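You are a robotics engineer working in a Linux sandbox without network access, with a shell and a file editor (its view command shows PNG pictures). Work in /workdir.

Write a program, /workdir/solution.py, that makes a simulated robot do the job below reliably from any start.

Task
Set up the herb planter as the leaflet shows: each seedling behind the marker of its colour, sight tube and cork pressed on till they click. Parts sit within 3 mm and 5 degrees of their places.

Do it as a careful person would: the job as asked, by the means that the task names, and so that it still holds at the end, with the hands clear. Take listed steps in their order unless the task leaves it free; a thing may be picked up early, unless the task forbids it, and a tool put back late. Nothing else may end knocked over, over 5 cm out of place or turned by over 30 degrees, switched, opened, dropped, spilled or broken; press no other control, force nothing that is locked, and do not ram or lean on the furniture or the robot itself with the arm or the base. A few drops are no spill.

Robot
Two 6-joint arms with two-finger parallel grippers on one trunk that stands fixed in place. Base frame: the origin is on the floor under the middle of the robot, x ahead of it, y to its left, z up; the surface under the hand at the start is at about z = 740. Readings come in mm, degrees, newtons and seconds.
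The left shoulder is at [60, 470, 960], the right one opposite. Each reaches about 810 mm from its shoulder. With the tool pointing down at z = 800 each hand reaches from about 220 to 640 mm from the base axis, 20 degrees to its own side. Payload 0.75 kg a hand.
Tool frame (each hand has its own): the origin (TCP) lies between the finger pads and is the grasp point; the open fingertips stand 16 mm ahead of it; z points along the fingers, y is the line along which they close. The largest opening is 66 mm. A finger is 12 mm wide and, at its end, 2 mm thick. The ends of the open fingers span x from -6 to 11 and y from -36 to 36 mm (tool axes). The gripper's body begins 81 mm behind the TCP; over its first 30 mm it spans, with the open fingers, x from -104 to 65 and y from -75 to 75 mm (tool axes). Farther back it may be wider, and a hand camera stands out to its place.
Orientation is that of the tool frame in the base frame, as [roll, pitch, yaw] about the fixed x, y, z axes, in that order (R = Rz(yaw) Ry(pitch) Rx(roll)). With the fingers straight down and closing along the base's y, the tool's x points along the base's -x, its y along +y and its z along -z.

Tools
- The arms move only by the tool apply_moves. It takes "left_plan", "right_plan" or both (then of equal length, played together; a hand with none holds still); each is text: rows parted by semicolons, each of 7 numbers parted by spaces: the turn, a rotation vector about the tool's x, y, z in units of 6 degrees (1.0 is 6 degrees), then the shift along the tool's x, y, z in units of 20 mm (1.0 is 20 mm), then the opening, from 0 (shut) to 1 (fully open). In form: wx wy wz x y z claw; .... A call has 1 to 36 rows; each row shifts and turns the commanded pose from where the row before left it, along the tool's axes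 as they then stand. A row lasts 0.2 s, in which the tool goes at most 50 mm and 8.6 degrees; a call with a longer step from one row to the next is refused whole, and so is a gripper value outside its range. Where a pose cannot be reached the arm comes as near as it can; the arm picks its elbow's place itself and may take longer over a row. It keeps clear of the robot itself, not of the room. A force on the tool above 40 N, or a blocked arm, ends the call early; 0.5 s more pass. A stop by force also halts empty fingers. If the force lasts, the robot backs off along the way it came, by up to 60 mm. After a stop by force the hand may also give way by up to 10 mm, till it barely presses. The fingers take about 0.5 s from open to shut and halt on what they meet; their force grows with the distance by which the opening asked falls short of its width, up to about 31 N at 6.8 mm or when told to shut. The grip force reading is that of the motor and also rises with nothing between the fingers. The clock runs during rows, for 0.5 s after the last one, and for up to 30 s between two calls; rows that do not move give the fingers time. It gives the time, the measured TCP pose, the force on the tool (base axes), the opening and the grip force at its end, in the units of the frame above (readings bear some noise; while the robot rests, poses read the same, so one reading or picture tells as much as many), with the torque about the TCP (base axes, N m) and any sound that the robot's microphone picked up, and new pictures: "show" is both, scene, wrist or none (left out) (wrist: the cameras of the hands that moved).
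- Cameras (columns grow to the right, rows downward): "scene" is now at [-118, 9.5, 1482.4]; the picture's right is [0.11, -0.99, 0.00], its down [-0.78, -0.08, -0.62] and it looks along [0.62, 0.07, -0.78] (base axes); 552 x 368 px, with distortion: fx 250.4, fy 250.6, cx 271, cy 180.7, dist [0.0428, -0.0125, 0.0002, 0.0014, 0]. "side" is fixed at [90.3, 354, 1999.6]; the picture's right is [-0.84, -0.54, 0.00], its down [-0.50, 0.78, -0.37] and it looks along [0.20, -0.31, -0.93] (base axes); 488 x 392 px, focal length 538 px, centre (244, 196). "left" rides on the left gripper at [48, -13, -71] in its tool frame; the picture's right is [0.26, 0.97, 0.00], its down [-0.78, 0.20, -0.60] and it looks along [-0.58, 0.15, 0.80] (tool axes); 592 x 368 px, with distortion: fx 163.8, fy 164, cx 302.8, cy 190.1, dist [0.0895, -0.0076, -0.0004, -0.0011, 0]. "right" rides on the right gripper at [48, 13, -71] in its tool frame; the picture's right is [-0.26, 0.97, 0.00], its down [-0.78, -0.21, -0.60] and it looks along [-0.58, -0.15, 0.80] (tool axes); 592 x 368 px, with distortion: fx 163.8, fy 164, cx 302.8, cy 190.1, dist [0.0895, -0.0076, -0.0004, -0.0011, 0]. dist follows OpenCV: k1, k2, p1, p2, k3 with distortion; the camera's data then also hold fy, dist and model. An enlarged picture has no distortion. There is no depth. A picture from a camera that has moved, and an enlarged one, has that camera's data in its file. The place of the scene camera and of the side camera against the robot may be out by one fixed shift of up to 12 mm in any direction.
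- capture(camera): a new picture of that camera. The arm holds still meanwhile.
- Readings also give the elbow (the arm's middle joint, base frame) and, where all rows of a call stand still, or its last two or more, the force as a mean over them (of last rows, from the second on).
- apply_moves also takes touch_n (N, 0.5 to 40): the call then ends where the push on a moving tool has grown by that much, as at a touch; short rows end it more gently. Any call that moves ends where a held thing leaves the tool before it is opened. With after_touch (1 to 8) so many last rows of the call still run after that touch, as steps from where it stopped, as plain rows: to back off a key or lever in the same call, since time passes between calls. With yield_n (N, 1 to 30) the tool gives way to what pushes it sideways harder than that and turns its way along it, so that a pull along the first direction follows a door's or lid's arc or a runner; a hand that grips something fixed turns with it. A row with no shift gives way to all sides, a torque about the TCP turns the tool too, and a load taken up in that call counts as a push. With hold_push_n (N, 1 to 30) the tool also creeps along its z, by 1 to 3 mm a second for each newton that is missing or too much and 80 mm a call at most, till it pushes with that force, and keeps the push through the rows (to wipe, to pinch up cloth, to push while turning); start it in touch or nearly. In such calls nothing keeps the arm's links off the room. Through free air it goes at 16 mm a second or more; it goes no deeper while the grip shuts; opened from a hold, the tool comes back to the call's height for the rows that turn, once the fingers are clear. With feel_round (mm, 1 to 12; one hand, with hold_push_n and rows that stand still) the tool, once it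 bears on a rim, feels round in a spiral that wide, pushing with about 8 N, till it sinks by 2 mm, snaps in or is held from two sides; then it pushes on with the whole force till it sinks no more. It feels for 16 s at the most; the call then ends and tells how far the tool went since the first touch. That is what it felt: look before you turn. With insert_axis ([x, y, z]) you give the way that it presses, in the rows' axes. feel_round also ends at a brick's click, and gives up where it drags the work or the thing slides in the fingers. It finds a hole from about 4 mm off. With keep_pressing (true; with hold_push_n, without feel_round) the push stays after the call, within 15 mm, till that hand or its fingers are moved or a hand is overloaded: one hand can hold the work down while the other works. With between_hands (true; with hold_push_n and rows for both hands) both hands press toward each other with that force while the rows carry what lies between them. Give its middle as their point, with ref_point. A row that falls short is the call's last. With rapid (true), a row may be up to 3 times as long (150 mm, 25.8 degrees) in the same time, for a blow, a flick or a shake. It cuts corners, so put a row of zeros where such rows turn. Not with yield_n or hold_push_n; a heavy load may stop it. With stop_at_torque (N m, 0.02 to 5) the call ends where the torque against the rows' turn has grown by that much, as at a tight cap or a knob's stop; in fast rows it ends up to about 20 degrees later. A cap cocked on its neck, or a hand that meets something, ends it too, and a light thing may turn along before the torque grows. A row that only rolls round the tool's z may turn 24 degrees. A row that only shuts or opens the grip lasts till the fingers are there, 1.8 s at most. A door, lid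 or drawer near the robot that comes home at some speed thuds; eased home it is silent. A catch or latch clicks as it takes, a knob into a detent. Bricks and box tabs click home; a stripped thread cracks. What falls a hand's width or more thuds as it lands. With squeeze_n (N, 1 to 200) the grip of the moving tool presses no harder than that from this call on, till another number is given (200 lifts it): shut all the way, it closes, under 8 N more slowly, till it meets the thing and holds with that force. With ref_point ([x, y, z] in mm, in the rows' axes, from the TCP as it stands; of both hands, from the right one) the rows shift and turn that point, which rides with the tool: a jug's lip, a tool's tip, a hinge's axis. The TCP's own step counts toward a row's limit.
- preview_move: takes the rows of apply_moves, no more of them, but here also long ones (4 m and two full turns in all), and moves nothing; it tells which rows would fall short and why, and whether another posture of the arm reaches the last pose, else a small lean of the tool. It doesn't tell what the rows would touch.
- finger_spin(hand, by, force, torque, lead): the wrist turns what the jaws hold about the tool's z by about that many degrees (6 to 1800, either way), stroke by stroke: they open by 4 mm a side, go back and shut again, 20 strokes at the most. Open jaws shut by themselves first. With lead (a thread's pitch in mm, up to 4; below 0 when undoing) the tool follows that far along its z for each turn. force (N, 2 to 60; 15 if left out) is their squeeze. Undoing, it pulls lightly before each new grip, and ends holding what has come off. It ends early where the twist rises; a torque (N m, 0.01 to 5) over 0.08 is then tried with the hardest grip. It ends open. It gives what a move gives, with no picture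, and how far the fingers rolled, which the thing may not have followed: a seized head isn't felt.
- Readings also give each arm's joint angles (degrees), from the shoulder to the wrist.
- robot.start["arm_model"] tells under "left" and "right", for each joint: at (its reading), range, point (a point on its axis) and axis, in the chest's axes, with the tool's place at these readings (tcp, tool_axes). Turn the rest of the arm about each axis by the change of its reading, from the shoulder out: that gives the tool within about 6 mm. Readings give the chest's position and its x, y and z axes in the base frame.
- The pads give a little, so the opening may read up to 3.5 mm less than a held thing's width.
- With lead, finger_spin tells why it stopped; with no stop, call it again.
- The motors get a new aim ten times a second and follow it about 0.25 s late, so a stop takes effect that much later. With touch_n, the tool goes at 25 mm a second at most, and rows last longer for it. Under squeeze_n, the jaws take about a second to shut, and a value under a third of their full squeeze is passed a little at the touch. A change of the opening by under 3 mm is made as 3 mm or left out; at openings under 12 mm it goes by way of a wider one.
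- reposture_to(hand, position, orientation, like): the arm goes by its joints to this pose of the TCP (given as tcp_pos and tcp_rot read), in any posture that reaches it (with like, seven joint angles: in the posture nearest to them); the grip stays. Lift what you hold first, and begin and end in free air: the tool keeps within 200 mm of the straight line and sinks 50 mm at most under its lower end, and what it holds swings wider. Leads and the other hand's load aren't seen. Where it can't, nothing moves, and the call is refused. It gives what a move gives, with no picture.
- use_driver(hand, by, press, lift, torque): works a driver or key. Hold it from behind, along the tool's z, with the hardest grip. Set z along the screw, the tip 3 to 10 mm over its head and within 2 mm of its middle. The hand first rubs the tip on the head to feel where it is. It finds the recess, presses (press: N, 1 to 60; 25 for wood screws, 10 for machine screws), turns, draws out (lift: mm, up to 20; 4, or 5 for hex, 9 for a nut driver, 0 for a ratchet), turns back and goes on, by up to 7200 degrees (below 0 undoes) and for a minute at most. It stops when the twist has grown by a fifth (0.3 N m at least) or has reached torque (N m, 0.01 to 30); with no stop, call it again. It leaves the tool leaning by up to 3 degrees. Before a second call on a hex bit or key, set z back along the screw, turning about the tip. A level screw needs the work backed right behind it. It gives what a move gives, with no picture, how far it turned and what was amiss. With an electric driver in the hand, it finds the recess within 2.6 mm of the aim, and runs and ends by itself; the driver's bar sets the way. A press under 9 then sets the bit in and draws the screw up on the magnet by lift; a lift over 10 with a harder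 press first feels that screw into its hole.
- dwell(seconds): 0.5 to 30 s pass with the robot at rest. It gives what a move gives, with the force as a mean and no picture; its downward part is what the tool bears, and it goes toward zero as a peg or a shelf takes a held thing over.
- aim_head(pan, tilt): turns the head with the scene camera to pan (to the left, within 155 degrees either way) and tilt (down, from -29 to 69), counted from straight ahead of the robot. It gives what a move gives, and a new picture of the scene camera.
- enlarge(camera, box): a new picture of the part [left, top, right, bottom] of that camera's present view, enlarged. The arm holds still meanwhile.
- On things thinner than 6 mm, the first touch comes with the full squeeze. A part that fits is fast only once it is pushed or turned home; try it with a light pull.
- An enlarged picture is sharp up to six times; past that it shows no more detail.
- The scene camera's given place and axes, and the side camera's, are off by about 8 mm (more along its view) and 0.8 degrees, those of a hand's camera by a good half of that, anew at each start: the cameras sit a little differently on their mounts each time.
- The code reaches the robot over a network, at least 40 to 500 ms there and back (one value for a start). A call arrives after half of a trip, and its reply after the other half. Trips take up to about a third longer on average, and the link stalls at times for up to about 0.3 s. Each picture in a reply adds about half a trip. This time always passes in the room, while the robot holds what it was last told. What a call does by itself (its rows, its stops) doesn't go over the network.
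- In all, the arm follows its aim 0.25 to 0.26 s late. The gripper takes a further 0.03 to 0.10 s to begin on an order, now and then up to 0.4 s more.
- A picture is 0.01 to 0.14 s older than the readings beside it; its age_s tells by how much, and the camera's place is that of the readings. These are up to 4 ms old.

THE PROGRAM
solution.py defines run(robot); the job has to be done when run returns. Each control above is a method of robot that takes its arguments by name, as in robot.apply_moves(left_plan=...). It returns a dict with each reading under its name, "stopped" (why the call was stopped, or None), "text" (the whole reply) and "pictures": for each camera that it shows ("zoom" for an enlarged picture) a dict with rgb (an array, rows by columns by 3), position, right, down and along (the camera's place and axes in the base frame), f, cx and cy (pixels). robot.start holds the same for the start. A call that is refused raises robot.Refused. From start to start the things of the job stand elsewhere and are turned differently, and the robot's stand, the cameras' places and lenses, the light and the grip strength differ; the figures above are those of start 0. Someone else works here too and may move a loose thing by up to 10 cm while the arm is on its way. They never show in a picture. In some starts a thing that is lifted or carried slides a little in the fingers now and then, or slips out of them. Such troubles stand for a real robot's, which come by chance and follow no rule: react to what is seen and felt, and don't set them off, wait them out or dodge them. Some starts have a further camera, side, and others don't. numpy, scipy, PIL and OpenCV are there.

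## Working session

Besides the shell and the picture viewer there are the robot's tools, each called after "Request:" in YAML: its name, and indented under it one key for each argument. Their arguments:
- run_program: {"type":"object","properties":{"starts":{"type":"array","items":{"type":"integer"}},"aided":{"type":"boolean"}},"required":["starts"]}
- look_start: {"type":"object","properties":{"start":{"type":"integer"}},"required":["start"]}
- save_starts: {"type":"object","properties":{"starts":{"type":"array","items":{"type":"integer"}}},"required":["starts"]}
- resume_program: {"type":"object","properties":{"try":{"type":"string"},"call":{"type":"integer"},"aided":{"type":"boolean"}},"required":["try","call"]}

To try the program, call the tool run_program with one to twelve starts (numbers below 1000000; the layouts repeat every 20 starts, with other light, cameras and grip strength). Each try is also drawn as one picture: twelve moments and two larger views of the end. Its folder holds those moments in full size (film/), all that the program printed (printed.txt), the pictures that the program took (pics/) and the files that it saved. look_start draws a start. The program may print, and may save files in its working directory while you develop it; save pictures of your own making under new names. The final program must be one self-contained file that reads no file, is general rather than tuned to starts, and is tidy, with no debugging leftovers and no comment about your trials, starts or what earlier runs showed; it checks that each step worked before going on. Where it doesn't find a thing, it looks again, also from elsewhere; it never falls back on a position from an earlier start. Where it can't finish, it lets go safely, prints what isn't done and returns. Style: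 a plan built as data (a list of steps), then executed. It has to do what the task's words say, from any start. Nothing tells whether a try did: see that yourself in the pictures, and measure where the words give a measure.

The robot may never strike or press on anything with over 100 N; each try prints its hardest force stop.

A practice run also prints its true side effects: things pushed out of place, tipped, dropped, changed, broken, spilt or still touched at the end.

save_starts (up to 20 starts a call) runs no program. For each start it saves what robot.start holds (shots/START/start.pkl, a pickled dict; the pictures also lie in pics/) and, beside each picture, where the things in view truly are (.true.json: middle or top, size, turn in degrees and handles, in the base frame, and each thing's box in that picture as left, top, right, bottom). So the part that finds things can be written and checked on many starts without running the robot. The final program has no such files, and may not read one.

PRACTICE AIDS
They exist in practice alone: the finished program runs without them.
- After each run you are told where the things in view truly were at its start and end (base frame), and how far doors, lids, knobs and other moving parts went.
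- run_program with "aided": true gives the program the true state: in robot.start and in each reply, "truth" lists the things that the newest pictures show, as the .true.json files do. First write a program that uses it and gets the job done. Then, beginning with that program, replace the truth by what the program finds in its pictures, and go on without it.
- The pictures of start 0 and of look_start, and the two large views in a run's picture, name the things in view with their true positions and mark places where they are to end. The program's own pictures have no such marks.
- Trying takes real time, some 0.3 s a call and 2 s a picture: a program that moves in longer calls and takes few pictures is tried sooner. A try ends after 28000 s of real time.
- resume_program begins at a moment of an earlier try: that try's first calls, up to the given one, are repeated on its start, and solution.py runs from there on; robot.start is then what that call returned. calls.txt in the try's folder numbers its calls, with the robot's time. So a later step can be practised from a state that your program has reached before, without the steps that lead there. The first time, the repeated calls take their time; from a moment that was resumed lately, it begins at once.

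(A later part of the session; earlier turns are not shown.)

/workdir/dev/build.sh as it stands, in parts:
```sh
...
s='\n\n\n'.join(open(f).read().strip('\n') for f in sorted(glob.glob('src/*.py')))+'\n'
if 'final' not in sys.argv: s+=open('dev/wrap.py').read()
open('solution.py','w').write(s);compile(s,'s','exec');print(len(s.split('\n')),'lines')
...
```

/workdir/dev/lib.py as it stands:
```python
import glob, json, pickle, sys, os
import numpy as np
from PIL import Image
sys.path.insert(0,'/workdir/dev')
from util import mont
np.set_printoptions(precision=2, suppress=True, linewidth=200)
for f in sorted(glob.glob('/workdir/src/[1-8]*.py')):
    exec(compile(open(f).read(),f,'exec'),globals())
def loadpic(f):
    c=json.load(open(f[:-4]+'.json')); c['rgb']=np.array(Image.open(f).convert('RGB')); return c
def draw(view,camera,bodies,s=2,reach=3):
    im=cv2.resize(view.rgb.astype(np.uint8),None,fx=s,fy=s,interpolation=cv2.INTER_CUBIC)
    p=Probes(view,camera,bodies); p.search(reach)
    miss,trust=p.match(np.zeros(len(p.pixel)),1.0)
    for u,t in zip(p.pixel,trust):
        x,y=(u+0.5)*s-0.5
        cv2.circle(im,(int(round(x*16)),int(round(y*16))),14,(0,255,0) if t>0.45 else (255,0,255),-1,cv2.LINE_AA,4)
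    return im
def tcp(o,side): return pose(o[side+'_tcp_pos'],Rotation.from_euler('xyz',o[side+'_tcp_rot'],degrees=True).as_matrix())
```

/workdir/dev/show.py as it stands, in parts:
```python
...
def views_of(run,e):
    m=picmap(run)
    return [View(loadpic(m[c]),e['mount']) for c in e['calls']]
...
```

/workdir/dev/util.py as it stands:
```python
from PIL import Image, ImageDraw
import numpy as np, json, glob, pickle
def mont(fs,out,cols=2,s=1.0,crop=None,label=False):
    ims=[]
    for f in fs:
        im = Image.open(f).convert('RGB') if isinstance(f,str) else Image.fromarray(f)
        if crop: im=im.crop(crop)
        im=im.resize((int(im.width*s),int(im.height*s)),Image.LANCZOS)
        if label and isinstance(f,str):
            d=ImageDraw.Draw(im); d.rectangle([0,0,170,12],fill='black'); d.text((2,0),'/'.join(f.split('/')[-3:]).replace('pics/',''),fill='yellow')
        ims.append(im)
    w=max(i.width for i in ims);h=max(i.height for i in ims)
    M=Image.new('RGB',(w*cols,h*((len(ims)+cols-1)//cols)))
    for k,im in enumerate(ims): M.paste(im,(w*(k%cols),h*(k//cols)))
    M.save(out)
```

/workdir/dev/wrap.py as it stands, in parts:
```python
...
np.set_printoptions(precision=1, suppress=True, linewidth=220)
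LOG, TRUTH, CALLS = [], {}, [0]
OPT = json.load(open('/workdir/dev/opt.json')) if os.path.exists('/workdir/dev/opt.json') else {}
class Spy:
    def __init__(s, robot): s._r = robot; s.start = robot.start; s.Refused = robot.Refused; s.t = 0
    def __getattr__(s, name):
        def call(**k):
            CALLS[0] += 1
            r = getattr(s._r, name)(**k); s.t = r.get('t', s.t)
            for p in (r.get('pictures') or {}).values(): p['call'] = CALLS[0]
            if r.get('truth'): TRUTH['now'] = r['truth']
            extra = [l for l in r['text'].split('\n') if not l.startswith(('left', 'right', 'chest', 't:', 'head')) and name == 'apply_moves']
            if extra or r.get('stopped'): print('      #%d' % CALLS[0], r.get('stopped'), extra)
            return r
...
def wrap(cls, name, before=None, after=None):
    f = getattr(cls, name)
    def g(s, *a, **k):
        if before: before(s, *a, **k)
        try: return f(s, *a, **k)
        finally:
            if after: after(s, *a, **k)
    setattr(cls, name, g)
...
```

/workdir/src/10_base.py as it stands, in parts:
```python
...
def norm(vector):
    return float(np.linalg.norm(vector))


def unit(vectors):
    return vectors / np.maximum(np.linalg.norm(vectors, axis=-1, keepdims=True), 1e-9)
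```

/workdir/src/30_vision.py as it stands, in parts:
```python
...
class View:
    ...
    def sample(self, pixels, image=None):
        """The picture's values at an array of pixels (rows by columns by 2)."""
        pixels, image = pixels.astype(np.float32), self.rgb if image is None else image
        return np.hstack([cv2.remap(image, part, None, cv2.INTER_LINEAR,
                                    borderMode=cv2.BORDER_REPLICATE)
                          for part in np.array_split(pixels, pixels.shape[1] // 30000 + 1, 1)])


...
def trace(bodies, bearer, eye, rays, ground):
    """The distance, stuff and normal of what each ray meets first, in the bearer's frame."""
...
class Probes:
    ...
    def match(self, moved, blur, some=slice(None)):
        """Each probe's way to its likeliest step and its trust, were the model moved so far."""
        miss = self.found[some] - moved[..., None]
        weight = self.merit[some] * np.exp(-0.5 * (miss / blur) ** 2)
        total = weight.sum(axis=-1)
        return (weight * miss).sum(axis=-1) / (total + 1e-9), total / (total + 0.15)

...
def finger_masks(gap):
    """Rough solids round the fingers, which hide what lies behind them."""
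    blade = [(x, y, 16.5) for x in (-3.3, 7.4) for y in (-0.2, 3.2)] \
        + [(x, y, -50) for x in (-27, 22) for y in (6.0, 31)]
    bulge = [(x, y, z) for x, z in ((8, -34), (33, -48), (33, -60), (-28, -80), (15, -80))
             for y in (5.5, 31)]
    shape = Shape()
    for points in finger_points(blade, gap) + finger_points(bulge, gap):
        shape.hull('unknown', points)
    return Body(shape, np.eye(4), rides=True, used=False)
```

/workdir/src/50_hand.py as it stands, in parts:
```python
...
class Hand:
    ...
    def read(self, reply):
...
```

Request:
run_program:
  starts: [0,1,3,8]
  aided: true

```text
start 0: the program ran to its end; ended at 915 s after 630 calls; force stops 0; side effects: none; picture: runs/018_start0/film.png
truly, at the start (base frame, mm): level float middle [390.0, 195.0, 785.0], turned -90.0 degrees; bamboo deck middle [394.0, -5.0, 763.0], turned -90.0 degrees; slotted plant pot middle [305.0, 190.0, 771.0], turned -90.0 degrees; basil seedling middle [305.0, -123.0, 790.0], turned -90.0 degrees; basil marker middle [530.0, -210.0, 779.0], turned -90.0 degrees; slotted plant pot middle [305.0, 107.0, 771.0], turned -90.0 degrees; chives seedling middle [305.0, -193.0, 797.0], turned -90.0 degrees; chives marker middle [390.0, -210.0, 779.0], turned -90.0 degrees; slotted plant pot middle [305.0, 24.0, 771.0], turned -90.0 degrees; parsley seedling middle [305.0, -53.0, 787.0], turned -90.0 degrees; parsley marker middle [460.0, -210.0, 779.0], turned -90.0 degrees; clear sight tube middle [535.0, 195.0, 774.0], turned -90.0 degrees; cork stopper middle [465.0, 197.0, 765.0], turned -90.0 degrees; potting board middle [430.0, -5.0, 754.0], turned -90.0 degrees; blue planter trough middle [503.0, -5.0, 777.0],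 turned -90.0 degrees; knurled gland nut middle [333.0, -325.0, 747.0], turned -90.0 degrees
truly, at the end (base frame, mm): level float middle [511.0, 117.0, 792.0], turned -68.0 degrees; bamboo deck middle [511.0, -5.0, 807.0], turned -90.0 degrees; slotted plant pot middle [512.0, 64.0, 805.0], turned -90.0 degrees; basil seedling middle [513.0, 64.0, 828.0], turned -89.0 degrees; basil marker middle [530.0, -210.0, 779.0], turned -90.0 degrees; slotted plant pot middle [511.0, -4.0, 805.0], turned -90.0 degrees; chives seedling middle [305.0, -202.0, 797.0], turned -98.0 degrees; chives marker middle [390.0, -210.0, 779.0], turned -90.0 degrees; slotted plant pot middle [511.0, -75.0, 805.0], turned -91.0 degrees; parsley seedling middle [511.0, -74.0, 825.0], turned -91.0 degrees; parsley marker middle [460.0, -210.0, 779.0], turned -90.0 degrees; clear sight tube middle [512.0, 118.0, 835.0], turned -90.0 degrees; cork stopper middle [510.0, -128.0, 814.0], turned -84.0 degrees; knurled gland nut middle [333.0, -325.0, 747.0], turned -90.0 degrees; knurled gland nut middle [402.0, -325.0, 747.0], turned -90.0 degrees; potting board middle [430.0, -5.0, 754.0], turned -90.0 degrees
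 0.5 -0.   0.  -0.   0. ] 414/0.93
#625       settle 7 [-0.3  0.1  0.1 -0.3  0.3 -0.2]
#626       shut 31.9
#628     fit right d=[ 0.   0.7  0.2 -0.3  0.1 -0.1] sup 0.92 | chives seedling [-0.1 -0.8 -0.  -0.1 -0.3  0.1] 342/0.92
#629 PUT chives seedling gap 31.9
      #630 stopped in row 6 (right hand): the held thing left the tool; the commanded pose is now the measured one ['stopped in row 6 (right hand): the held thing left the tool; the commanded pose is now the measured one']
Traceback (most recent call last):
  File "solution.py", line 1632, in run
    try: _run(Spy(robot))
         ~~~~^^^^^^^^^^^^
  File "solution.py", line 1555, in run
    job.carry_out(step)
    ~~~~~~~~~~~~~^^^^^^
  File "solution.py", line 1546, in carry_out
    self.put(leg)
    ~~~~~~~~^^^^^
  File "solution.py", line 1600, in g
    try: return f(s, *a, **k)
                ~^^^^^^^^^^^^
  File "solution.py", line 1510, in put
    self.travel(hand, goal(step.clear + HOVER))
    ~~~~~~~~~~~^^^^^^^^^^^^^^^^^^^^^^^^^^^^^^^^
  File "solution.py", line 1397, in travel
    hand.follow(sum(way_to(self.bench, hand, goal), []))
    ~~~~~~~~~~~^^^^^^^^^^^^^^^^^^^^^^^^^^^^^^^^^^^^^^^^^
  File "solution.py", line 1102, in follow
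    self.command(aims[first:first + 34])
    ~~~~~~~~~~~~^^^^^^^^^^^^^^^^^^^^^^^^
  File "solution.py", line 1086, in command
    raise Trouble(f'the {self.part.name} has slipped out of the {self.side} hand')
<run_path>.Trouble: the chives seedling has slipped out of the right hand

level float [511.0, 117.0, 792.0] -68.0 0 [759.0, 825.0]
bamboo deck [511.0, -5.0, 807.0] -90.0 0 [796.0, 819.0]
slotted plant pot [512.0, 64.0, 805.0] -90.0 0 [786.0, 824.0]
basil seedling [513.0, 64.0, 828.0] -89.0 0 [790.0, 867.0]
basil marker [530.0, -210.0, 779.0] -90.0 0 [752.0, 806.0]
slotted plant pot [511.0, -4.0, 805.0] -90.0 0 [786.0, 824.0]
chives seedling [305.0, -202.0, 797.0] -98.0 0 [752.0, 842.0]
chives marker [390.0, -210.0, 779.0] -90.0 0 [752.0, 806.0]
slotted plant pot [511.0, -75.0, 805.0] -91.0 0 [786.0, 824.0]
parsley seedling [511.0, -74.0, 825.0] -91.0 0 [790.0, 860.0]
parsley marker [460.0, -210.0, 779.0] -90.0 0 [752.0, 806.0]
clear sight tube [512.0, 118.0, 835.0] -90.0 0 [812.0, 857.0]
cork stopper [510.0, -128.0, 814.0] -84.0 0 [801.0, 827.0]
knurled gland nut [333.0, -325.0, 747.0] -90.0 0 [740.0, 755.0]
knurled gland nut [402.0, -325.0, 747.0] -90.0 0 [740.0, 755.0]
potting board [430.0, -5.0, 754.0] -90.0 0 [740.0, 768.0]
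#630 END real 1254s cpu 283s

start 1: the program ran to its end; ended at 172 s after 113 calls; force stops 0; side effects: planter deck is still touched; picture: runs/018_start1/film.png
truly, at the start (base frame, mm): level float middle [390.0, 195.0, 785.0], turned -90.0 degrees; bamboo deck middle [394.0, -5.0, 763.0], turned -90.0 degrees; slotted plant pot middle [305.0, 190.0, 771.0], turned -90.0 degrees; basil seedling middle [305.0, -123.0, 790.0], turned -90.0 degrees; basil marker middle [530.0, -210.0, 779.0], turned -90.0 degrees; slotted plant pot middle [305.0, 107.0, 771.0], turned -90.0 degrees; chives seedling middle [305.0, -193.0, 797.0], turned -90.0 degrees; chives marker middle [390.0, -210.0, 779.0], turned -90.0 degrees; slotted plant pot middle [305.0, 24.0, 771.0], turned -90.0 degrees; parsley seedling middle [305.0, -53.0, 787.0], turned -90.0 degrees; parsley marker middle [460.0, -210.0, 779.0], turned -90.0 degrees; clear sight tube middle [535.0, 195.0, 774.0], turned -90.0 degrees; cork stopper middle [465.0, 197.0, 765.0], turned -90.0 degrees; potting board middle [430.0, -5.0, 754.0], turned -90.0 degrees; blue planter trough middle [503.0, -5.0, 777.0], turned -90.0 degrees; knurled gland nut middle [402.0, -325.0, 747.0], turned -90.0 degrees
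truly, at the end (base frame, mm): level float middle [512.0, 120.0, 793.0], turned -92.0 degrees; bamboo deck middle [512.0, 0.0, 811.0], turned -90.0 degrees; slotted plant pot middle [305.0, 190.0, 771.0], turned -90.0 degrees; basil seedling middle [305.0, -123.0, 790.0], turned -90.0 degrees; basil marker middle [530.0, -210.0, 779.0], turned -90.0 degrees; slotted plant pot middle [305.0, 107.0, 771.0], turned -90.0 degrees; chives seedling middle [305.0, -193.0, 797.0], turned -90.0 degrees; chives marker middle [390.0, -210.0, 779.0], turned -90.0 degrees; slotted plant pot middle [305.0, 24.0, 771.0], turned -90.0 degrees; parsley seedling middle [305.0, -53.0, 787.0], turned -90.0 degrees; parsley marker middle [460.0, -210.0, 779.0], turned -90.0 degrees; clear sight tube middle [535.0, 195.0, 774.0], turned -90.0 degrees; cork stopper middle [465.0, 197.0, 765.0], turned -90.0 degrees; blue planter trough middle [504.0, -5.0, 777.0], turned -90.0 degrees; potting board middle [430.0, -5.0, 754.0], turned -90.0 degrees; planter leaflet middle [722.0, 32.0, 873.0], turned -91.0 degrees
eck [-0.  -0.  -0.  -0.8 -1.8  0.3] 1688/0.95
#101       off seat [-0.3 -1.9 13.4  0.2 -1.2  0.3] gap 28.5 F [ 5.2 -7.4  1.8]
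#109       settle 8 [ 0.3 -2.8 -5.2  0.  -0.1 -0.3]
#110       lower 12.7 [ 0.6 -1.1 -2.9 -0.3 -0.3 -0.1] F [-6.1  4.1 17.5]
#113     fit left d=[-3.4 -0.4  3.7 -0.6 -2.4 -0.2] sup 0.81 | trough [ 0.1 -0.4 -0.  -0.   0.   0.5] 1690/0.66 | deck [-0.   0.1 -0.1 -0.4 -2.   0.2] 1704/0.95
#113       off seat [-1.1  1.5 16.4 -0.4 -4.  -0.4] gap 28.5 F [-6.1  4.1 17.5]
Traceback (most recent call last):
  File "solution.py", line 1632, in run
    try: _run(Spy(robot))
         ~~~~^^^^^^^^^^^^
  File "solution.py", line 1555, in run
    job.carry_out(step)
    ~~~~~~~~~~~~~^^^^^^
  File "solution.py", line 1546, in carry_out
    self.put(leg)
    ~~~~~~~~^^^^^
  File "solution.py", line 1600, in g
    try: return f(s, *a, **k)
                ~^^^^^^^^^^^^
  File "solution.py", line 1523, in put
    hand.move(goal(step.sink + 10), 5)
    ~~~~~~~~~^^^^^^^^^^^^^^^^^^^^^^^^^
  File "solution.py", line 1135, in move
    self.follow(self.line(self.angles, goal, pace), free)
                ~~~~~~~~~^^^^^^^^^^^^^^^^^^^^^^^^^
  File "solution.py", line 1121, in line
    path.append(self.joints_at(nudged(start, share * step), path[-1]))
                ~~~~~~~~~~~~~~^^^^^^^^^^^^^^^^^^^^^^^^^^^^^^^^^^^^^^^
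  File "solution.py", line 1113, in joints_at
    raise Trouble(f'the {self.side} hand cannot reach that far')
<run_path>.Trouble: the left hand cannot reach that far

level float [512.0, 120.0, 793.0] -92.0 6 [759.0, 827.0]
bamboo deck [512.0, 0.0, 811.0] -90.0 1 [796.0, 826.0]
slotted plant pot [305.0, 190.0, 771.0] -90.0 0 [752.0, 790.0]
basil seedling [305.0, -123.0, 790.0] -90.0 0 [752.0, 829.0]
basil marker [530.0, -210.0, 779.0] -90.0 0 [752.0, 806.0]
slotted plant pot [305.0, 107.0, 771.0] -90.0 0 [752.0, 790.0]
chives seedling [305.0, -193.0, 797.0] -90.0 0 [752.0, 842.0]
chives marker [390.0, -210.0, 779.0] -90.0 0 [752.0, 806.0]
slotted plant pot [305.0, 24.0, 771.0] -90.0 0 [752.0, 790.0]
parsley seedling [305.0, -53.0, 787.0] -90.0 0 [752.0, 822.0]
parsley marker [460.0, -210.0, 779.0] -90.0 0 [752.0, 806.0]
clear sight tube [535.0, 195.0, 774.0] -90.0 0 [752.0, 797.0]
cork stopper [465.0, 197.0, 765.0] -90.0 0 [752.0, 778.0]
blue planter trough [504.0, -5.0, 777.0] -90.0 0 [752.0, 803.0]
potting board [430.0, -5.0, 754.0] -90.0 0 [740.0, 768.0]
planter leaflet [722.0, 32.0, 873.0] -91.0 0 [740.0, 1005.0]
#113 END real 252s cpu 56s

start 3: the program ran to its end; ended at 118 s after 62 calls; force stops 0; side effects: none; picture: runs/018_start3/film.png
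truly, at the start (base frame, mm): level float middle [390.0, 145.0, 785.0], turned -90.0 degrees; bamboo deck middle [394.0, -55.0, 763.0], turned -90.0 degrees; slotted plant pot middle [305.0, 140.0, 771.0], turned -90.0 degrees; basil seedling middle [305.0, -173.0, 790.0], turned -90.0 degrees; basil marker middle [530.0, -260.0, 779.0], turned -90.0 degrees; slotted plant pot middle [305.0, 57.0, 771.0], turned -90.0 degrees; chives seedling middle [305.0, -243.0, 797.0], turned -90.0 degrees; chives marker middle [390.0, -260.0, 779.0], turned -90.0 degrees; slotted plant pot middle [305.0, -26.0, 771.0], turned -90.0 degrees; parsley seedling middle [305.0, -103.0, 787.0], turned -90.0 degrees; parsley marker middle [460.0, -260.0, 779.0], turned -90.0 degrees; clear sight tube middle [535.0, 145.0, 774.0], turned -90.0 degrees; cork stopper middle [465.0, 147.0, 765.0], turned -90.0 degrees; potting board middle [430.0, -55.0, 754.0], turned -90.0 degrees; knurled gland nut middle [333.0, -375.0, 747.0], turned -90.0 degrees; knurled gland nut middle [402.0, -375.0, 747.0], turned -90.0 degrees
truly, at the end (base frame, mm): level float middle [510.0, 68.0, 792.0], turned -88.0 degrees; bamboo deck middle [394.0, -55.0, 763.0], turned -90.0 degrees; slotted plant pot middle [305.0, 140.0, 771.0], turned -90.0 degrees; basil seedling middle [305.0, -173.0, 790.0], turned -90.0 degrees; basil marker middle [530.0, -260.0, 779.0], turned -90.0 degrees; slotted plant pot middle [305.0, 57.0, 771.0], turned -90.0 degrees; chives seedling middle [305.0, -243.0, 797.0], turned -90.0 degrees; chives marker middle [390.0, -260.0, 779.0], turned -90.0 degrees; slotted plant pot middle [305.0, -26.0, 771.0], turned -90.0 degrees; parsley seedling middle [305.0, -103.0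, 787.0], turned -90.0 degrees; parsley marker middle [460.0, -260.0, 779.0], turned -90.0 degrees; clear sight tube middle [535.0, 145.0, 774.0], turned -90.0 degrees; cork stopper middle [465.0, 147.0, 765.0], turned -90.0 degrees; potting board middle [430.0, -55.0, 754.0], turned -90.0 degrees; blue planter trough middle [503.0, -55.0, 777.0], turned -90.0 degrees; knurled gland nut middle [402.0, -375.0, 747.0], turned -90.0 degrees
0.2 -0.1 -0.1  1.5  0. ] 132/0.93
#42       off seat [-0.2 -1.2  0.5  0.6  0.1  0.1] gap 7.2 F [ 0.  -1.1  7.1]
#45     fit left d=[ 0.1 -0.1 -0.2 -0.  -0.1 -0. ] sup 0.87 | trough [0.2 0.  0.  0.  0.  0. ] 1198/0.96 | float [ 0.1 -0.1 -0.3 -0.1 -0.2  0.1] 131/0.92
#45       off seat [-0.4 -1.4  0.8  0.6 -0.2  0.1] gap 7.2 F [-1.6  2.5  1.2]
#49     fit left d=[-0.3 -0.4  0.   0.1 -0.1  0.1] sup 0.91 | float [-0.8  0.   1.2 -1.9 -2.4 -0. ] 170/0.94
#49       off seat [-0.7 -0.9  2.  -1.4 -2.6  0. ] gap 15.1 F [-0.7 -0.3 -2.5]
#49 FETCH deck [392.4 -49.6 752. ] -> deck right cost 1.3 h-0 t10 y-35 t 94.7
#52     fit right d=[-1.8  0.5 -0.2  0.1 -0.2 -0.4] sup 0.91 | deck [-0.1  0.3  0.  -0.  -0.  -0. ] 588/0.91
#54       settle 2 [ 0.7  0.6  1.7 -0.1 -0.2 -0.1]
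#57     fit right d=[0.2 0.9 0.2 0.1 0.1 0.1] sup 0.90 | deck [ 0.2  0.2  0.  -0.  -0.  -0.1] 1268/0.88
#59       settle 2 [-0.4 -0.6  0.1 -0.   0.1  0.2]
#60       shut 0.0
Traceback (most recent call last):
  File "solution.py", line 1632, in run
    try: _run(Spy(robot))
         ~~~~^^^^^^^^^^^^
  File "solution.py", line 1555, in run
    job.carry_out(step)
    ~~~~~~~~~~~~~^^^^^^
  File "solution.py", line 1545, in carry_out
    self.fetch(leg)
    ~~~~~~~~~~^^^^^
  File "solution.py", line 1600, in g
    try: return f(s, *a, **k)
                ~^^^^^^^^^^^^
  File "solution.py", line 1486, in fetch
    raise Trouble(f'the grip on the {part.name} has missed')
<run_path>.Trouble: the grip on the deck has missed

level float [510.0, 68.0, 792.0] -88.0 0 [759.0, 825.0]
bamboo deck [394.0, -55.0, 763.0] -90.0 0 [752.0, 775.0]
slotted plant pot [305.0, 140.0, 771.0] -90.0 0 [752.0, 790.0]
basil seedling [305.0, -173.0, 790.0] -90.0 0 [752.0, 829.0]
basil marker [530.0, -260.0, 779.0] -90.0 0 [752.0, 806.0]
slotted plant pot [305.0, 57.0, 771.0] -90.0 0 [752.0, 790.0]
chives seedling [305.0, -243.0, 797.0] -90.0 0 [752.0, 842.0]
chives marker [390.0, -260.0, 779.0] -90.0 0 [752.0, 806.0]
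slotted plant pot [305.0, -26.0, 771.0] -90.0 0 [752.0, 790.0]
parsley seedling [305.0, -103.0, 787.0] -90.0 0 [752.0, 822.0]
parsley marker [460.0, -260.0, 779.0] -90.0 0 [752.0, 806.0]
clear sight tube [535.0, 145.0, 774.0] -90.0 0 [752.0, 797.0]
cork stopper [465.0, 147.0, 765.0] -90.0 0 [752.0, 778.0]
potting board [430.0, -55.0, 754.0] -90.0 0 [740.0, 768.0]
blue planter trough [503.0, -55.0, 777.0] -90.0 0 [752.0, 803.0]
knurled gland nut [402.0, -375.0, 747.0] -90.0 0 [740.0, 755.0]
#62 END real 157s cpu 45s

start 8: the program ran to its end; ended at 105 s after 60 calls; force stops 0; side effects: none; picture: runs/018_start8/film.png
truly, at the start (base frame, mm): level float middle [440.0, 145.0, 785.0], turned -90.0 degrees; bamboo deck middle [444.0, -55.0, 763.0], turned -90.0 degrees; slotted plant pot middle [355.0, 140.0, 771.0], turned -90.0 degrees; basil seedling middle [355.0, -173.0, 790.0], turned -90.0 degrees; basil marker middle [580.0, -260.0, 779.0], turned -90.0 degrees; slotted plant pot middle [355.0, 57.0, 771.0], turned -90.0 degrees; chives seedling middle [355.0, -243.0, 797.0], turned -90.0 degrees; chives marker middle [440.0, -260.0, 779.0], turned -90.0 degrees; slotted plant pot middle [355.0, -26.0, 771.0], turned -90.0 degrees; parsley seedling middle [355.0, -103.0, 787.0], turned -90.0 degrees; parsley marker middle [510.0, -260.0, 779.0], turned -90.0 degrees; clear sight tube middle [585.0, 145.0, 774.0], turned -90.0 degrees; cork stopper middle [515.0, 147.0, 765.0], turned -90.0 degrees; knurled gland nut middle [383.0, -375.0, 747.0], turned -90.0 degrees; potting board middle [480.0, -55.0, 754.0], turned -90.0 degrees; knurled gland nut middle [452.0, -375.0, 747.0], turned -90.0 degrees
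truly, at the end (base frame, mm): level float middle [559.0, 69.0, 792.0], turned -94.0 degrees; bamboo deck middle [414.0, -92.0, 763.0], turned -90.0 degrees; slotted plant pot middle [355.0, 140.0, 771.0], turned -90.0 degrees; basil seedling middle [355.0, -173.0, 790.0], turned -90.0 degrees; basil marker middle [580.0, -260.0, 779.0], turned -90.0 degrees; slotted plant pot middle [355.0, 57.0, 771.0], turned -90.0 degrees; chives seedling middle [355.0, -243.0, 797.0], turned -90.0 degrees; chives marker middle [440.0, -260.0, 779.0], turned -90.0 degrees; slotted plant pot middle [355.0, -26.0, 771.0], turned -90.0 degrees; parsley seedling middle [355.0, -103.0, 787.0], turned -90.0 degrees; parsley marker middle [510.0, -260.0, 779.0], turned -90.0 degrees; clear sight tube middle [585.0, 145.0, 774.0], turned -90.0 degrees; cork stopper middle [515.0, 147.0, 765.0], turned -90.0 degrees; potting board middle [480.0, -55.0, 754.0], turned -90.0 degrees; blue planter trough middle [553.0, -55.0, 777.0], turned -90.0 degrees; knurled gland nut middle [383.0, -375.0, 747.0], turned -90.0 degrees
.4 -0.1 -0.9 -0.1 -0.2 -0. ] 180/0.88
#54       off seat [-2.6 -0.9  3.  -0.7 -0.4 -0.2] gap 6.7 F [-0.1  0.9  0.3]
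#58     fit left d=[-0.5  0.4 -0.2 -0.1 -0.6  0. ] sup 0.88 | float [-0.3  0.3  1.8 -0.5 -3.9  0. ] 215/0.81
#58       off seat [-2.9 -1.1  4.8 -1.2 -4.2 -0.1] gap 14.9 F [-0.1 -0.3 -2.9]
#58 FETCH deck [455.1 -49.2 752. ] -> deck left cost 2.3 h-0 t30 y118 t 100.3
#60     fit left d=[ 1.4 -2.2  1.7  0.8 -0.4  0.5] sup 0.51 | deck [ 0.9 -0.1  0.   0.  -0.  -0.7] 514/0.06
#60     fit left d=[ 1.5 -2.3  1.7  0.8 -0.4  0.6] sup 0.49 | deck [ 3.8  6.7 -0.  -0.   0.   2. ] 542/0.07
Traceback (most recent call last):
  File "solution.py", line 1632, in run
    try: _run(Spy(robot))
         ~~~~^^^^^^^^^^^^
  File "solution.py", line 1555, in run
    job.carry_out(step)
    ~~~~~~~~~~~~~^^^^^^
  File "solution.py", line 1545, in carry_out
    self.fetch(leg)
    ~~~~~~~~~~^^^^^
  File "solution.py", line 1600, in g
    try: return f(s, *a, **k)
                ~^^^^^^^^^^^^
  File "solution.py", line 1477, in fetch
    self.look(hand, part, slack=(3, 3, 0, 0, 0, 2))
    ~~~~~~~~~^^^^^^^^^^^^^^^^^^^^^^^^^^^^^^^^^^^^^^
  File "solution.py", line 1600, in g
    try: return f(s, *a, **k)
                ~^^^^^^^^^^^^
  File "solution.py", line 1455, in look
    raise Trouble(f'the {hand.side} camera does not show '
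<run_path>.Trouble: the left camera does not show the deck where it was

level float [559.0, 69.0, 792.0] -94.0 0 [759.0, 825.0]
bamboo deck [414.0, -92.0, 763.0] -90.0 0 [752.0, 775.0]
slotted plant pot [355.0, 140.0, 771.0] -90.0 0 [752.0, 790.0]
basil seedling [355.0, -173.0, 790.0] -90.0 0 [752.0, 829.0]
basil marker [580.0, -260.0, 779.0] -90.0 0 [752.0, 806.0]
slotted plant pot [355.0, 57.0, 771.0] -90.0 0 [752.0, 790.0]
chives seedling [355.0, -243.0, 797.0] -90.0 0 [752.0, 842.0]
chives marker [440.0, -260.0, 779.0] -90.0 0 [752.0, 806.0]
slotted plant pot [355.0, -26.0, 771.0] -90.0 0 [752.0, 790.0]
parsley seedling [355.0, -103.0, 787.0] -90.0 0 [752.0, 822.0]
parsley marker [510.0, -260.0, 779.0] -90.0 0 [752.0, 806.0]
clear sight tube [585.0, 145.0, 774.0] -90.0 0 [752.0, 797.0]
cork stopper [515.0, 147.0, 765.0] -90.0 0 [752.0, 778.0]
potting board [480.0, -55.0, 754.0] -90.0 0 [740.0, 768.0]
blue planter trough [553.0, -55.0, 777.0] -90.0 0 [752.0, 803.0]
knurled gland nut [383.0, -375.0, 747.0] -90.0 0 [740.0, 755.0]
#60 END real 145s cpu 39s
```

```bash
cd /workdir && python3 - <<'E'
s=open('dev/wrap.py').read()
s=s.replace("LOG, TRUTH, CALLS = [], {}, [0]","""LOG, TRUTH, CALLS = [], {}, [0]
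_DEV = open('dev.txt', 'w'); _print = print
def print(*a, **k):
    k.pop('flush', None); _print(*a, file=_DEV, flush=True, **k)""")
s=s.replace("if extra or r.get('stopped'): print('      #%d' % CALLS[0], r.get('stopped'), extra)","if extra: print('      #%d' % CALLS[0], extra)")
open('dev/wrap.py','w').write(s)
E
cat > dev/lg <<'E'
#!/bin/bash
# lg RUN FROM TO : compact log
f=$(ls /workdir/runs/$1/dev.txt 2>/dev/null || echo /workdir/runs/$1/printed.txt)
awk -v a=${2:-0} -v b=${3:-99999} '{ if (match($0,/#[0-9]+/)) n=substr($0,RSTART+1,RLENGTH-1)+0; if (n>=a && n<=b) print }' $f | sed -E 's/ +/ /g; s/\[ /[/g; s/-0\. /0 /g; s/-0\.\]/0]/g; s/([0-9])\. /\1 /g; s/([0-9])\. ?\]/\1]/g; s/ \]/]/g' | cut -c1-${W:-190}
E
chmod +x dev/lg; dev/lg 018_start1 62 101
```

```text
#62 fit left d=[0.3 -0.2 -0.3 0.1 0.3 0.1] sup 0.90 | deck [0.9 0.1 0 0 0 0.3] 1314/0.89
#64 settle 2 [-0.3 0.2 1.6 0 0.1 0.3]
#65 shut 28.9
#67 fit left d=[-1.7 -2.2 0.7 0 -0.6 -0.1] sup 0.93 | deck [-0.6 -1 0 0.1 -0.7 0.2] 1062/0.91
#68 PUT deck gap 28.9
#72 fit left d=[-2.1 1.8 -0.2 0 -0.3 -0.7] sup 0.91 | trough [-1.4 0.7 0 0 0 -0.5] 1923/0.89 | deck [0.2 -0.3 -1.5 -0.4 -0.8 -0.1] 1685/0.92
#72 off seat [-0.2 5 39.7 0.8 -0.7 0.3] gap 28.9 F [-4.4 4.8 -0.8]
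#80 settle 8 [1.4 -1.2 -1.9 -0.6 -0.8 0]
#84 fit left d=[-3.2 -1.5 7.3 -1.4 -2.3 -0.3] sup 0.87 | trough [0 0.5 0 0 0 0.4] 1775/0.81 | deck [0 -0.3 0.8 0.3 0.5 0.1] 1678/0.94
#84 off seat [-1.7 -1.9 16.8 -1.2 -1.3 -0.8] gap 28.9 F [3.3 -3 1]
#92 settle 8 [1.3 -1 -1.8 -0.5 -0.8 0.1]
#93 lower 9.3 [0.5 -0.6 -1.1 0.2 -0.8 0] F [-6.4 2.3 16.6]
#96 fit left d=[-1.2 0.9 0.2 -0.1 -0.4 0.1] sup 0.86 | trough [-0.2 -0.2 0 0 0 0.2] 1700/0.78 | deck [-0.1 0 -0.3 0.3 -2.8 0.1] 1669/0.95
#96 off seat [-0.7 1.5 11.7 0.4 -3.2 -0.3] gap 28.5 F [-6.4 2.3 16.6]
#101 fit left d=[1 1.2 0.1 -0.5 1.3 0.3] sup 0.79 | trough [-0.4 0.9 0 0 0 -0.3] 1631/0.63 | deck [0 0 0 -0.8 -1.8 0.3] 1688/0.95
#101 off seat [-0.3 -1.9 13.4 0.2 -1.2 0.3] gap 28.5 F [5.2 -7.4 1.8]
```

```bash
cd /workdir/dev; python3 show.py 018_start1 70 82 83 84 112 113
```

```text
(no output)
```

View /workdir/dev/o.png

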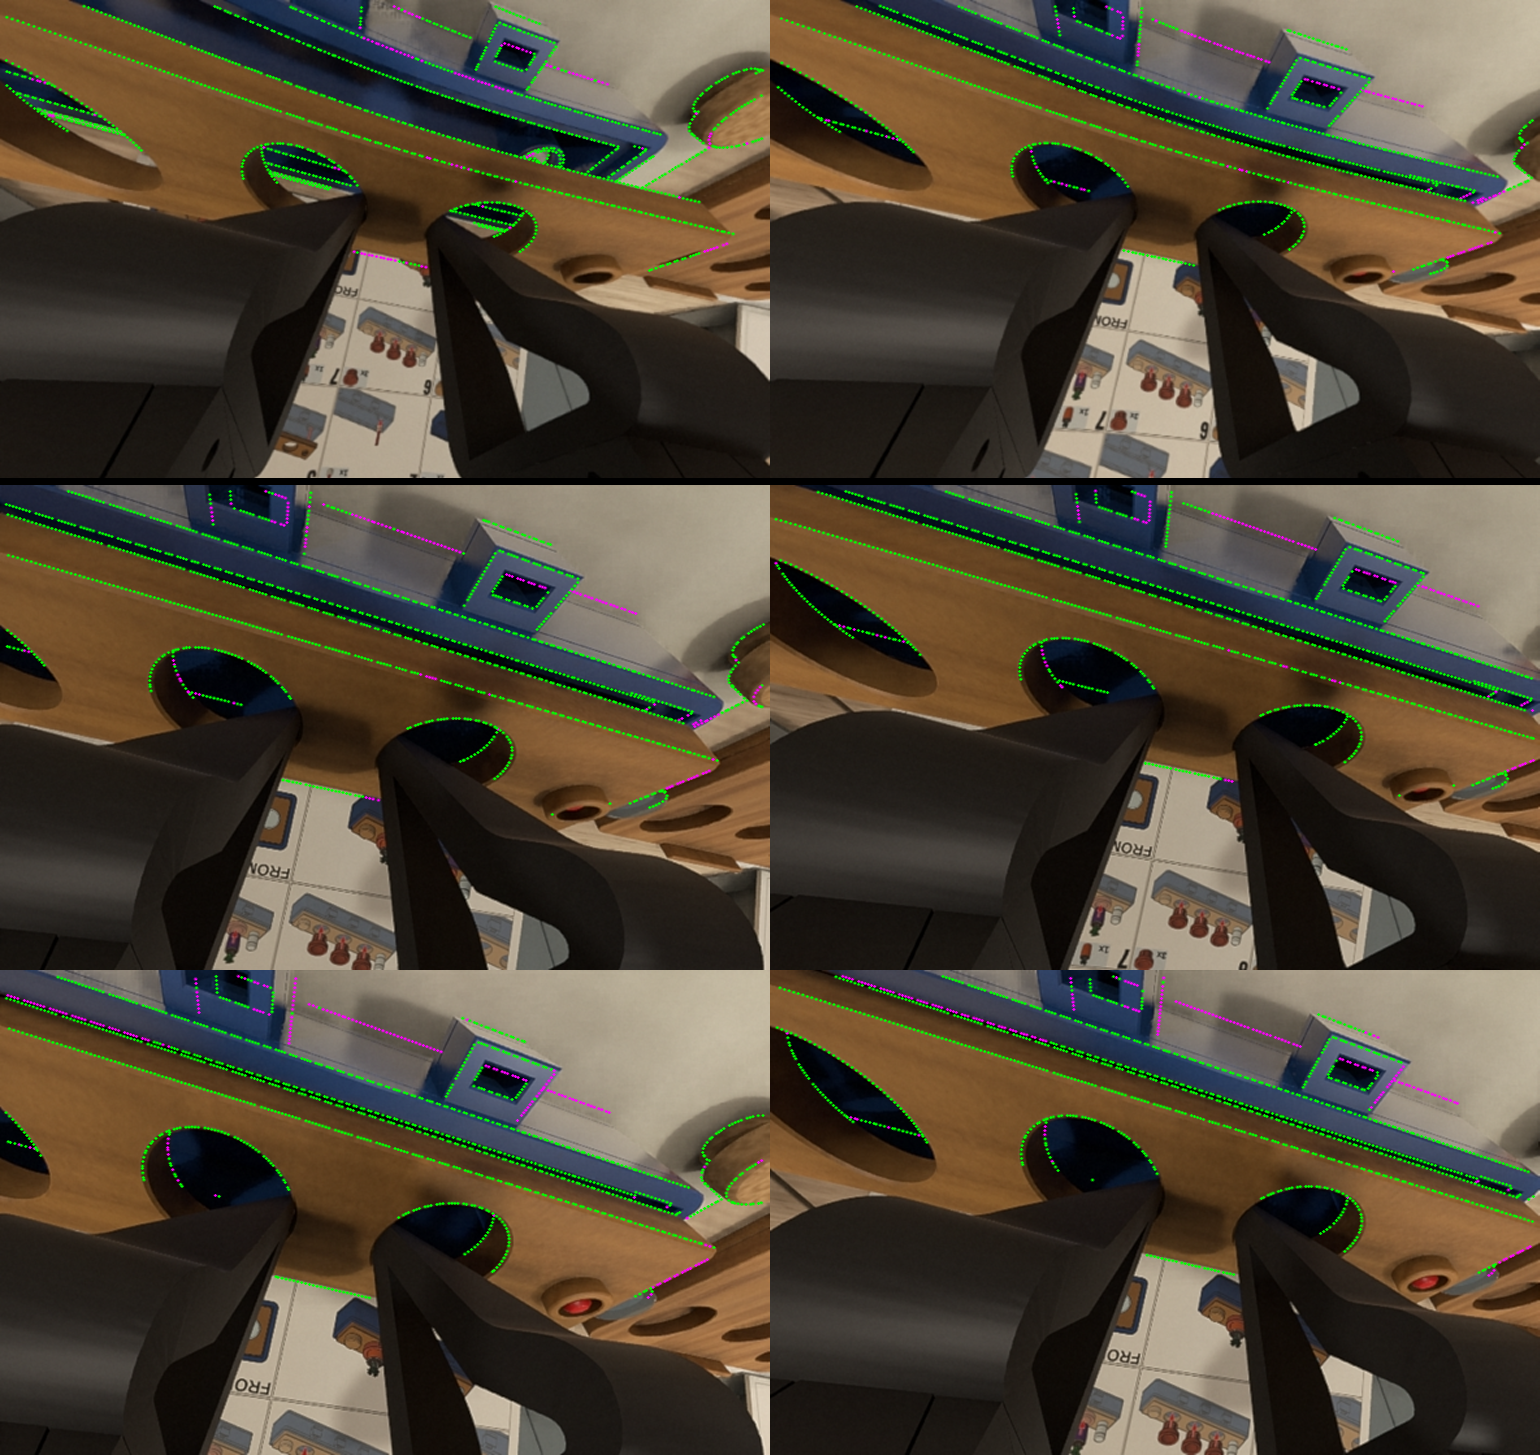

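```bash
cd /workdir/dev; cat > t21.py <<'E'
from show import *
def maskim(v,gap):
    h,w=v.rgb.shape[:2]
    px=np.mgrid[0:w,0:h].reshape(2,-1).T.astype(np.float64)
    K=np.array([[v.focal[0],0,v.centre[0]],[0,v.focal[1],v.centre[1]],[0,0,1]])
    n=cv2.undistortPointsIter(px[:,None],K,v.dist,None,None,(3,50,1e-6))[:,0]
    rays=unit(np.c_[n,np.ones(len(n))])@v.mount[:3,:3].T
    d=finger_masks(gap).shape.trace(v.mount[:3,3],rays)[0]
    return np.isfinite(d).reshape(w,h).T
if __name__=='__main__':
    run='/workdir/runs/018_start0'; L=pickle.load(open(run+'/log.pkl','rb')); ims=[]
    for side,g in (('left',66),('left',7),('right',31),('right',47)):
        e=min([e for e in L if e['tag'] and side in e['tag']],key=lambda e:abs(e['gap']-g))
        v=views_of(run,e)[0]; m=maskim(v,e['gap']).astype(np.uint8)
        im=(255*(v.rgb/255)**0.6).astype(np.uint8); im[cv2.morphologyEx(m,cv2.MORPH_GRADIENT,np.ones((2,2)))>0]=(0,255,0); ims.append(im)
    mont(ims,'o.png',2,1.2)
E
python3 t21.py
```

```text
(no output)
```

View /workdir/dev/o.png

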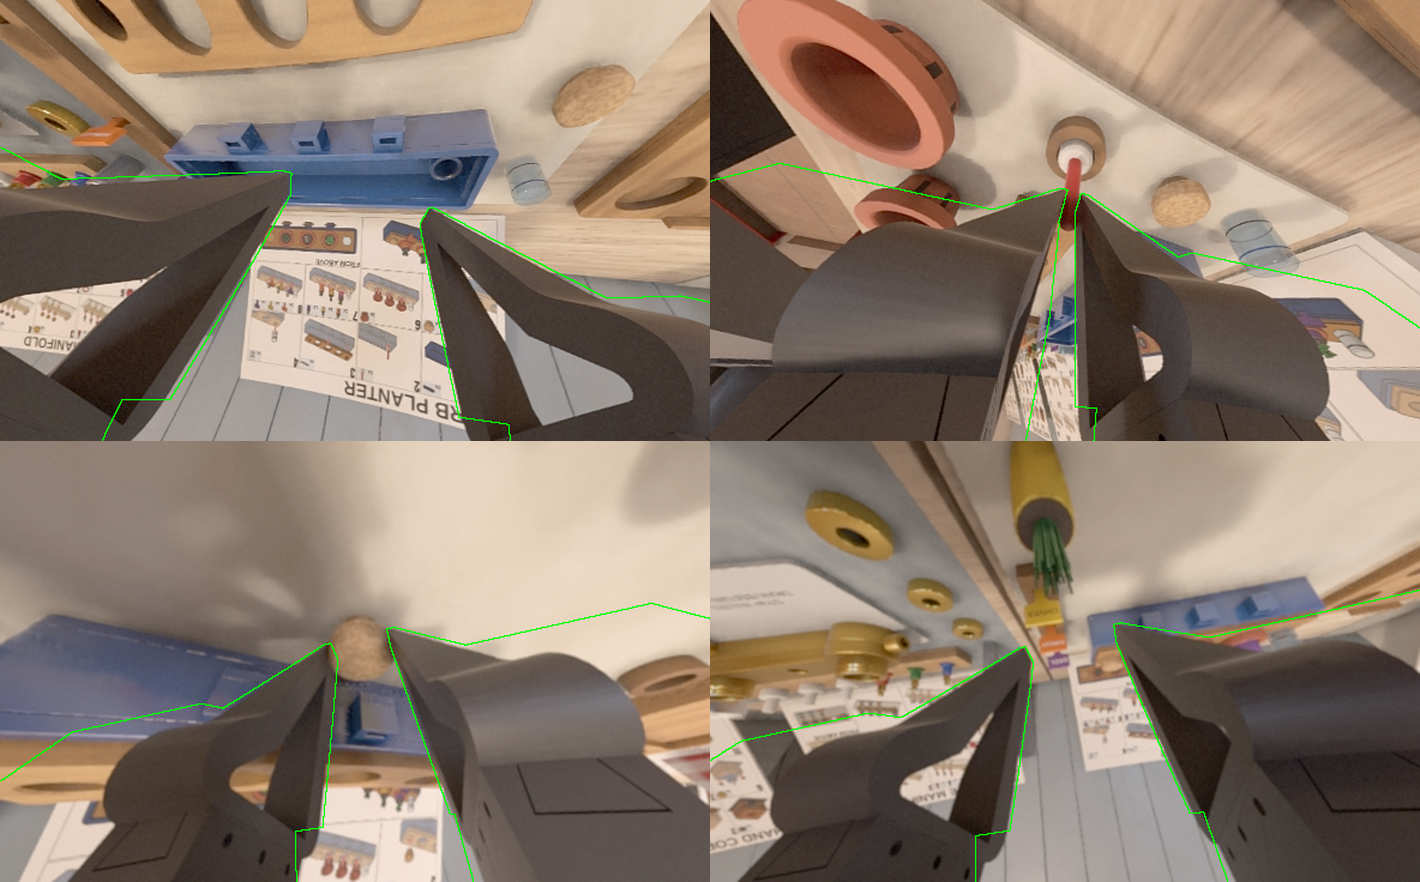

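```bash
cd /workdir/dev; cat > t22.py <<'E'
from t21 import *
from scipy.optimize import minimize
data=[]; rng=np.random.default_rng(0)
for r in ('018_start0','018_start3','018_start8','018_start1'):
    run='/workdir/runs/'+r; L=[e for e in pickle.load(open(run+'/log.pkl','rb')) if e['tag'] and 'cal' not in e['tag']]
    for e in L[::(5 if r.endswith('0') else 4)]:
        v=views_of(run,e)[0]; px=rng.uniform((0,60),(591,330),(2500,2))
        K=np.array([[v.focal[0],0,v.centre[0]],[0,v.focal[1],v.centre[1]],[0,0,1]])
        n=cv2.undistortPointsIter(px[:,None],K,v.dist,None,None,(3,50,1e-6))[:,0]
        rays=unit(np.c_[n,np.ones(len(n))])@v.mount[:3,:3].T
        c=v.sample(px[None])[0]; dark=(c.max(1)<115)&((c.max(1)-c.min(1))<0.22*c.max(1)+4)
        m=np.isfinite(finger_masks(e['gap']).shape.trace(v.mount[:3,3],rays)[0])
        data.append((e['gap'],v.mount[:3,3],rays[m],dark[m]))
print(len(data))
blade=[(x,y,16.5) for x in(-3.3,7.4) for y in(-0.2,3.2)]+[(x,y,-50) for x in(-27,22) for y in(6.0,31)]
def inside(planes,eye,rays):
    s=rays@planes[:,:3].T+1e-12; t=-(planes[:,:3]@eye+planes[:,3])/s
    en=np.where(s<0,t,-np.inf).max(1); return (en<np.where(s>0,t,np.inf).min(1))&(en>0)
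E=[];R=[];D=[]
pb=ConvexHull(blade).equations
for gap,eye,rays,dark in data:
    eyes=[eye*(1,s,1)-(0,gap/2,0) for s in(1,-1)]; rr=[rays*(1,s,1) for s in(1,-1)]
    k=~(inside(pb,eyes[0],rr[0])|inside(pb,eyes[1],rr[1]))
    E.append(eyes);R.append([r[k] for r in rr]);D.append(dark[k])
def pts(p): return [(x,y,z) for x,z,y1 in p[1:].reshape(-1,3) for y in(p[0],y1)]+[(x,y,-80) for x in(-28,15) for y in(5.5,31)]
def cost(p):
    pl=ConvexHull(pts(p)).equations; c=0
    for e,r,d in zip(E,R,D):
        m=inside(pl,e[0],r[0])|inside(pl,e[1],r[1]); c+=(m&~d).sum()+1.5*(~m&d).sum()
    return c
p=np.array([5.5,8,-34,31,25,-44,31,30,-55,31.]);best=cost(p);print(best)
for i in range(2500):
    q=p+rng.normal(size=len(p))*(rng.random(len(p))<0.35)*(3 if i<1200 else 1); c=cost(q)
    if c<best:p,best=q,c
print(best,p)
E
time python3 t22.py
```

```text
35
5816.0
3477.0 [ 24.12 -17.07  -3.37  11.03  21.04 -61.34  19.61  25.79 -53.07  11.4 ]
real	0m33.281s
user	0m32.976s
sys	0m0.399s
```

```bash
cd /workdir/dev; cat > t22.py <<'E'
from t21 import *
from scipy.optimize import least_squares
run='/workdir/runs/018_start0'; L=pickle.load(open(run+'/log.pkl','rb'))
P={('left',7,710,0):[(910,228),(860,238),(820,262),(790,300),(775,350),(1190,268),(1250,272),(1300,310),(1328,380)],
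('right',31,0,441):[(210,733),(160,730),(120,760),(105,795),(480,665),(540,653),(600,675),(640,735)],
('right',47,710,441):[(880,732),(820,735),(780,770),(770,805),(1230,660),(1290,650),(1350,658),(1400,700)],
('left',66,0,0):[(620,318),(680,325)]}
D=[]
for (side,g,ox,oy),q in P.items():
    e=min([e for e in L if e['tag'] and side in e['tag']],key=lambda e:abs(e['gap']-g)); v=views_of(run,e)[0]
    px=(np.array(q,float)-(ox,oy))/1.2
    K=np.array([[v.focal[0],0,v.centre[0]],[0,v.focal[1],v.centre[1]],[0,0,1]])
    n=cv2.undistortPointsIter(px[:,None],K,v.dist,None,None,(3,50,1e-6))[:,0]
    for r in unit(np.c_[n,np.ones(len(n))])@v.mount[:3,:3].T:
        X=v.mount[:3,3]+np.linspace(5,120,600)[:,None]*r; X[:,1]=np.abs(X[:,1])-e['gap']/2; D.append(X)
def res(p):
    cx,cz,r,y1=p; out=[]
    for X in D:
        d=np.c_[np.hypot(X[:,0]-cx,X[:,2]-cz)-r,np.maximum(5.5-X[:,1],X[:,1]-y1)]
        out.append((np.linalg.norm(d.clip(0),axis=1)+d.max(1).clip(None,0)).min())
    return np.array(out)
for p0 in([10,-55,18,31],[0,-60,25,25],[15,-50,10,35]):
    s=least_squares(res,p0,loss='soft_l1',f_scale=0.5);print(s.x,s.fun)
E
python3 t22.py
```

```text
[ 19.37 -50.82   8.27  24.75] [-0.29  0.2   0.81  0.92  0.89  1.87  3.32  0.58 -0.34 -2.26  0.63 -0.82 -0.8   0.3   0.35 -0.25  0.24 -0.25  1.9  -0.23 -0.76 -0.17 -0.4  -1.74 -1.73 -1.56 -0.61]
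[ 20.64 -51.82   7.9   23.9 ] [-0.13  0.24  0.76  0.82  0.74  1.92  3.29  0.25 -0.78 -2.07  0.7  -1.16 -1.25  0.38  0.43 -0.29  0.13 -0.14  1.9  -0.65 -1.27 -0.07 -0.28 -1.83 -1.86 -1.33 -0.43]
[ 17.06 -48.91   8.59  27.8 ] [-0.28 -0.43  0.04  0.2   0.55  2.09  3.67  1.02  0.2  -2.3   0.81 -0.35 -0.27  0.45  0.5  -0.74 -0.16 -0.14  2.28  0.54 -0.05 -0.06 -0.3  -1.98 -1.94 -1.67 -0.63]
```

```bash
cd /workdir; python3 - <<'E'
s=open('src/30_vision.py').read()
s=s.replace("""    bulge = [(x, y, z) for x, z in ((8, -34), (33, -48), (33, -60), (-28, -80), (15, -80))
             for y in (5.5, 31)]""","""    bulge = [(x, y, z) for x, z in ((8, -34), (28, -48), (28, -58), (-28, -80), (15, -80))
             for y in (5.5, 35 - 0.4 * abs(x))]""").replace("for x in (-27, 22) for y in (6.0, 31)]","for x in (-27, 19) for y in (6.0, 30)]")
open('src/30_vision.py','w').write(s)
E
cd dev; python3 t21.py; python3 -c "
from util import *
mont(['o.png'],'o.png',1,0.75)"
```

```text
(no output)
```

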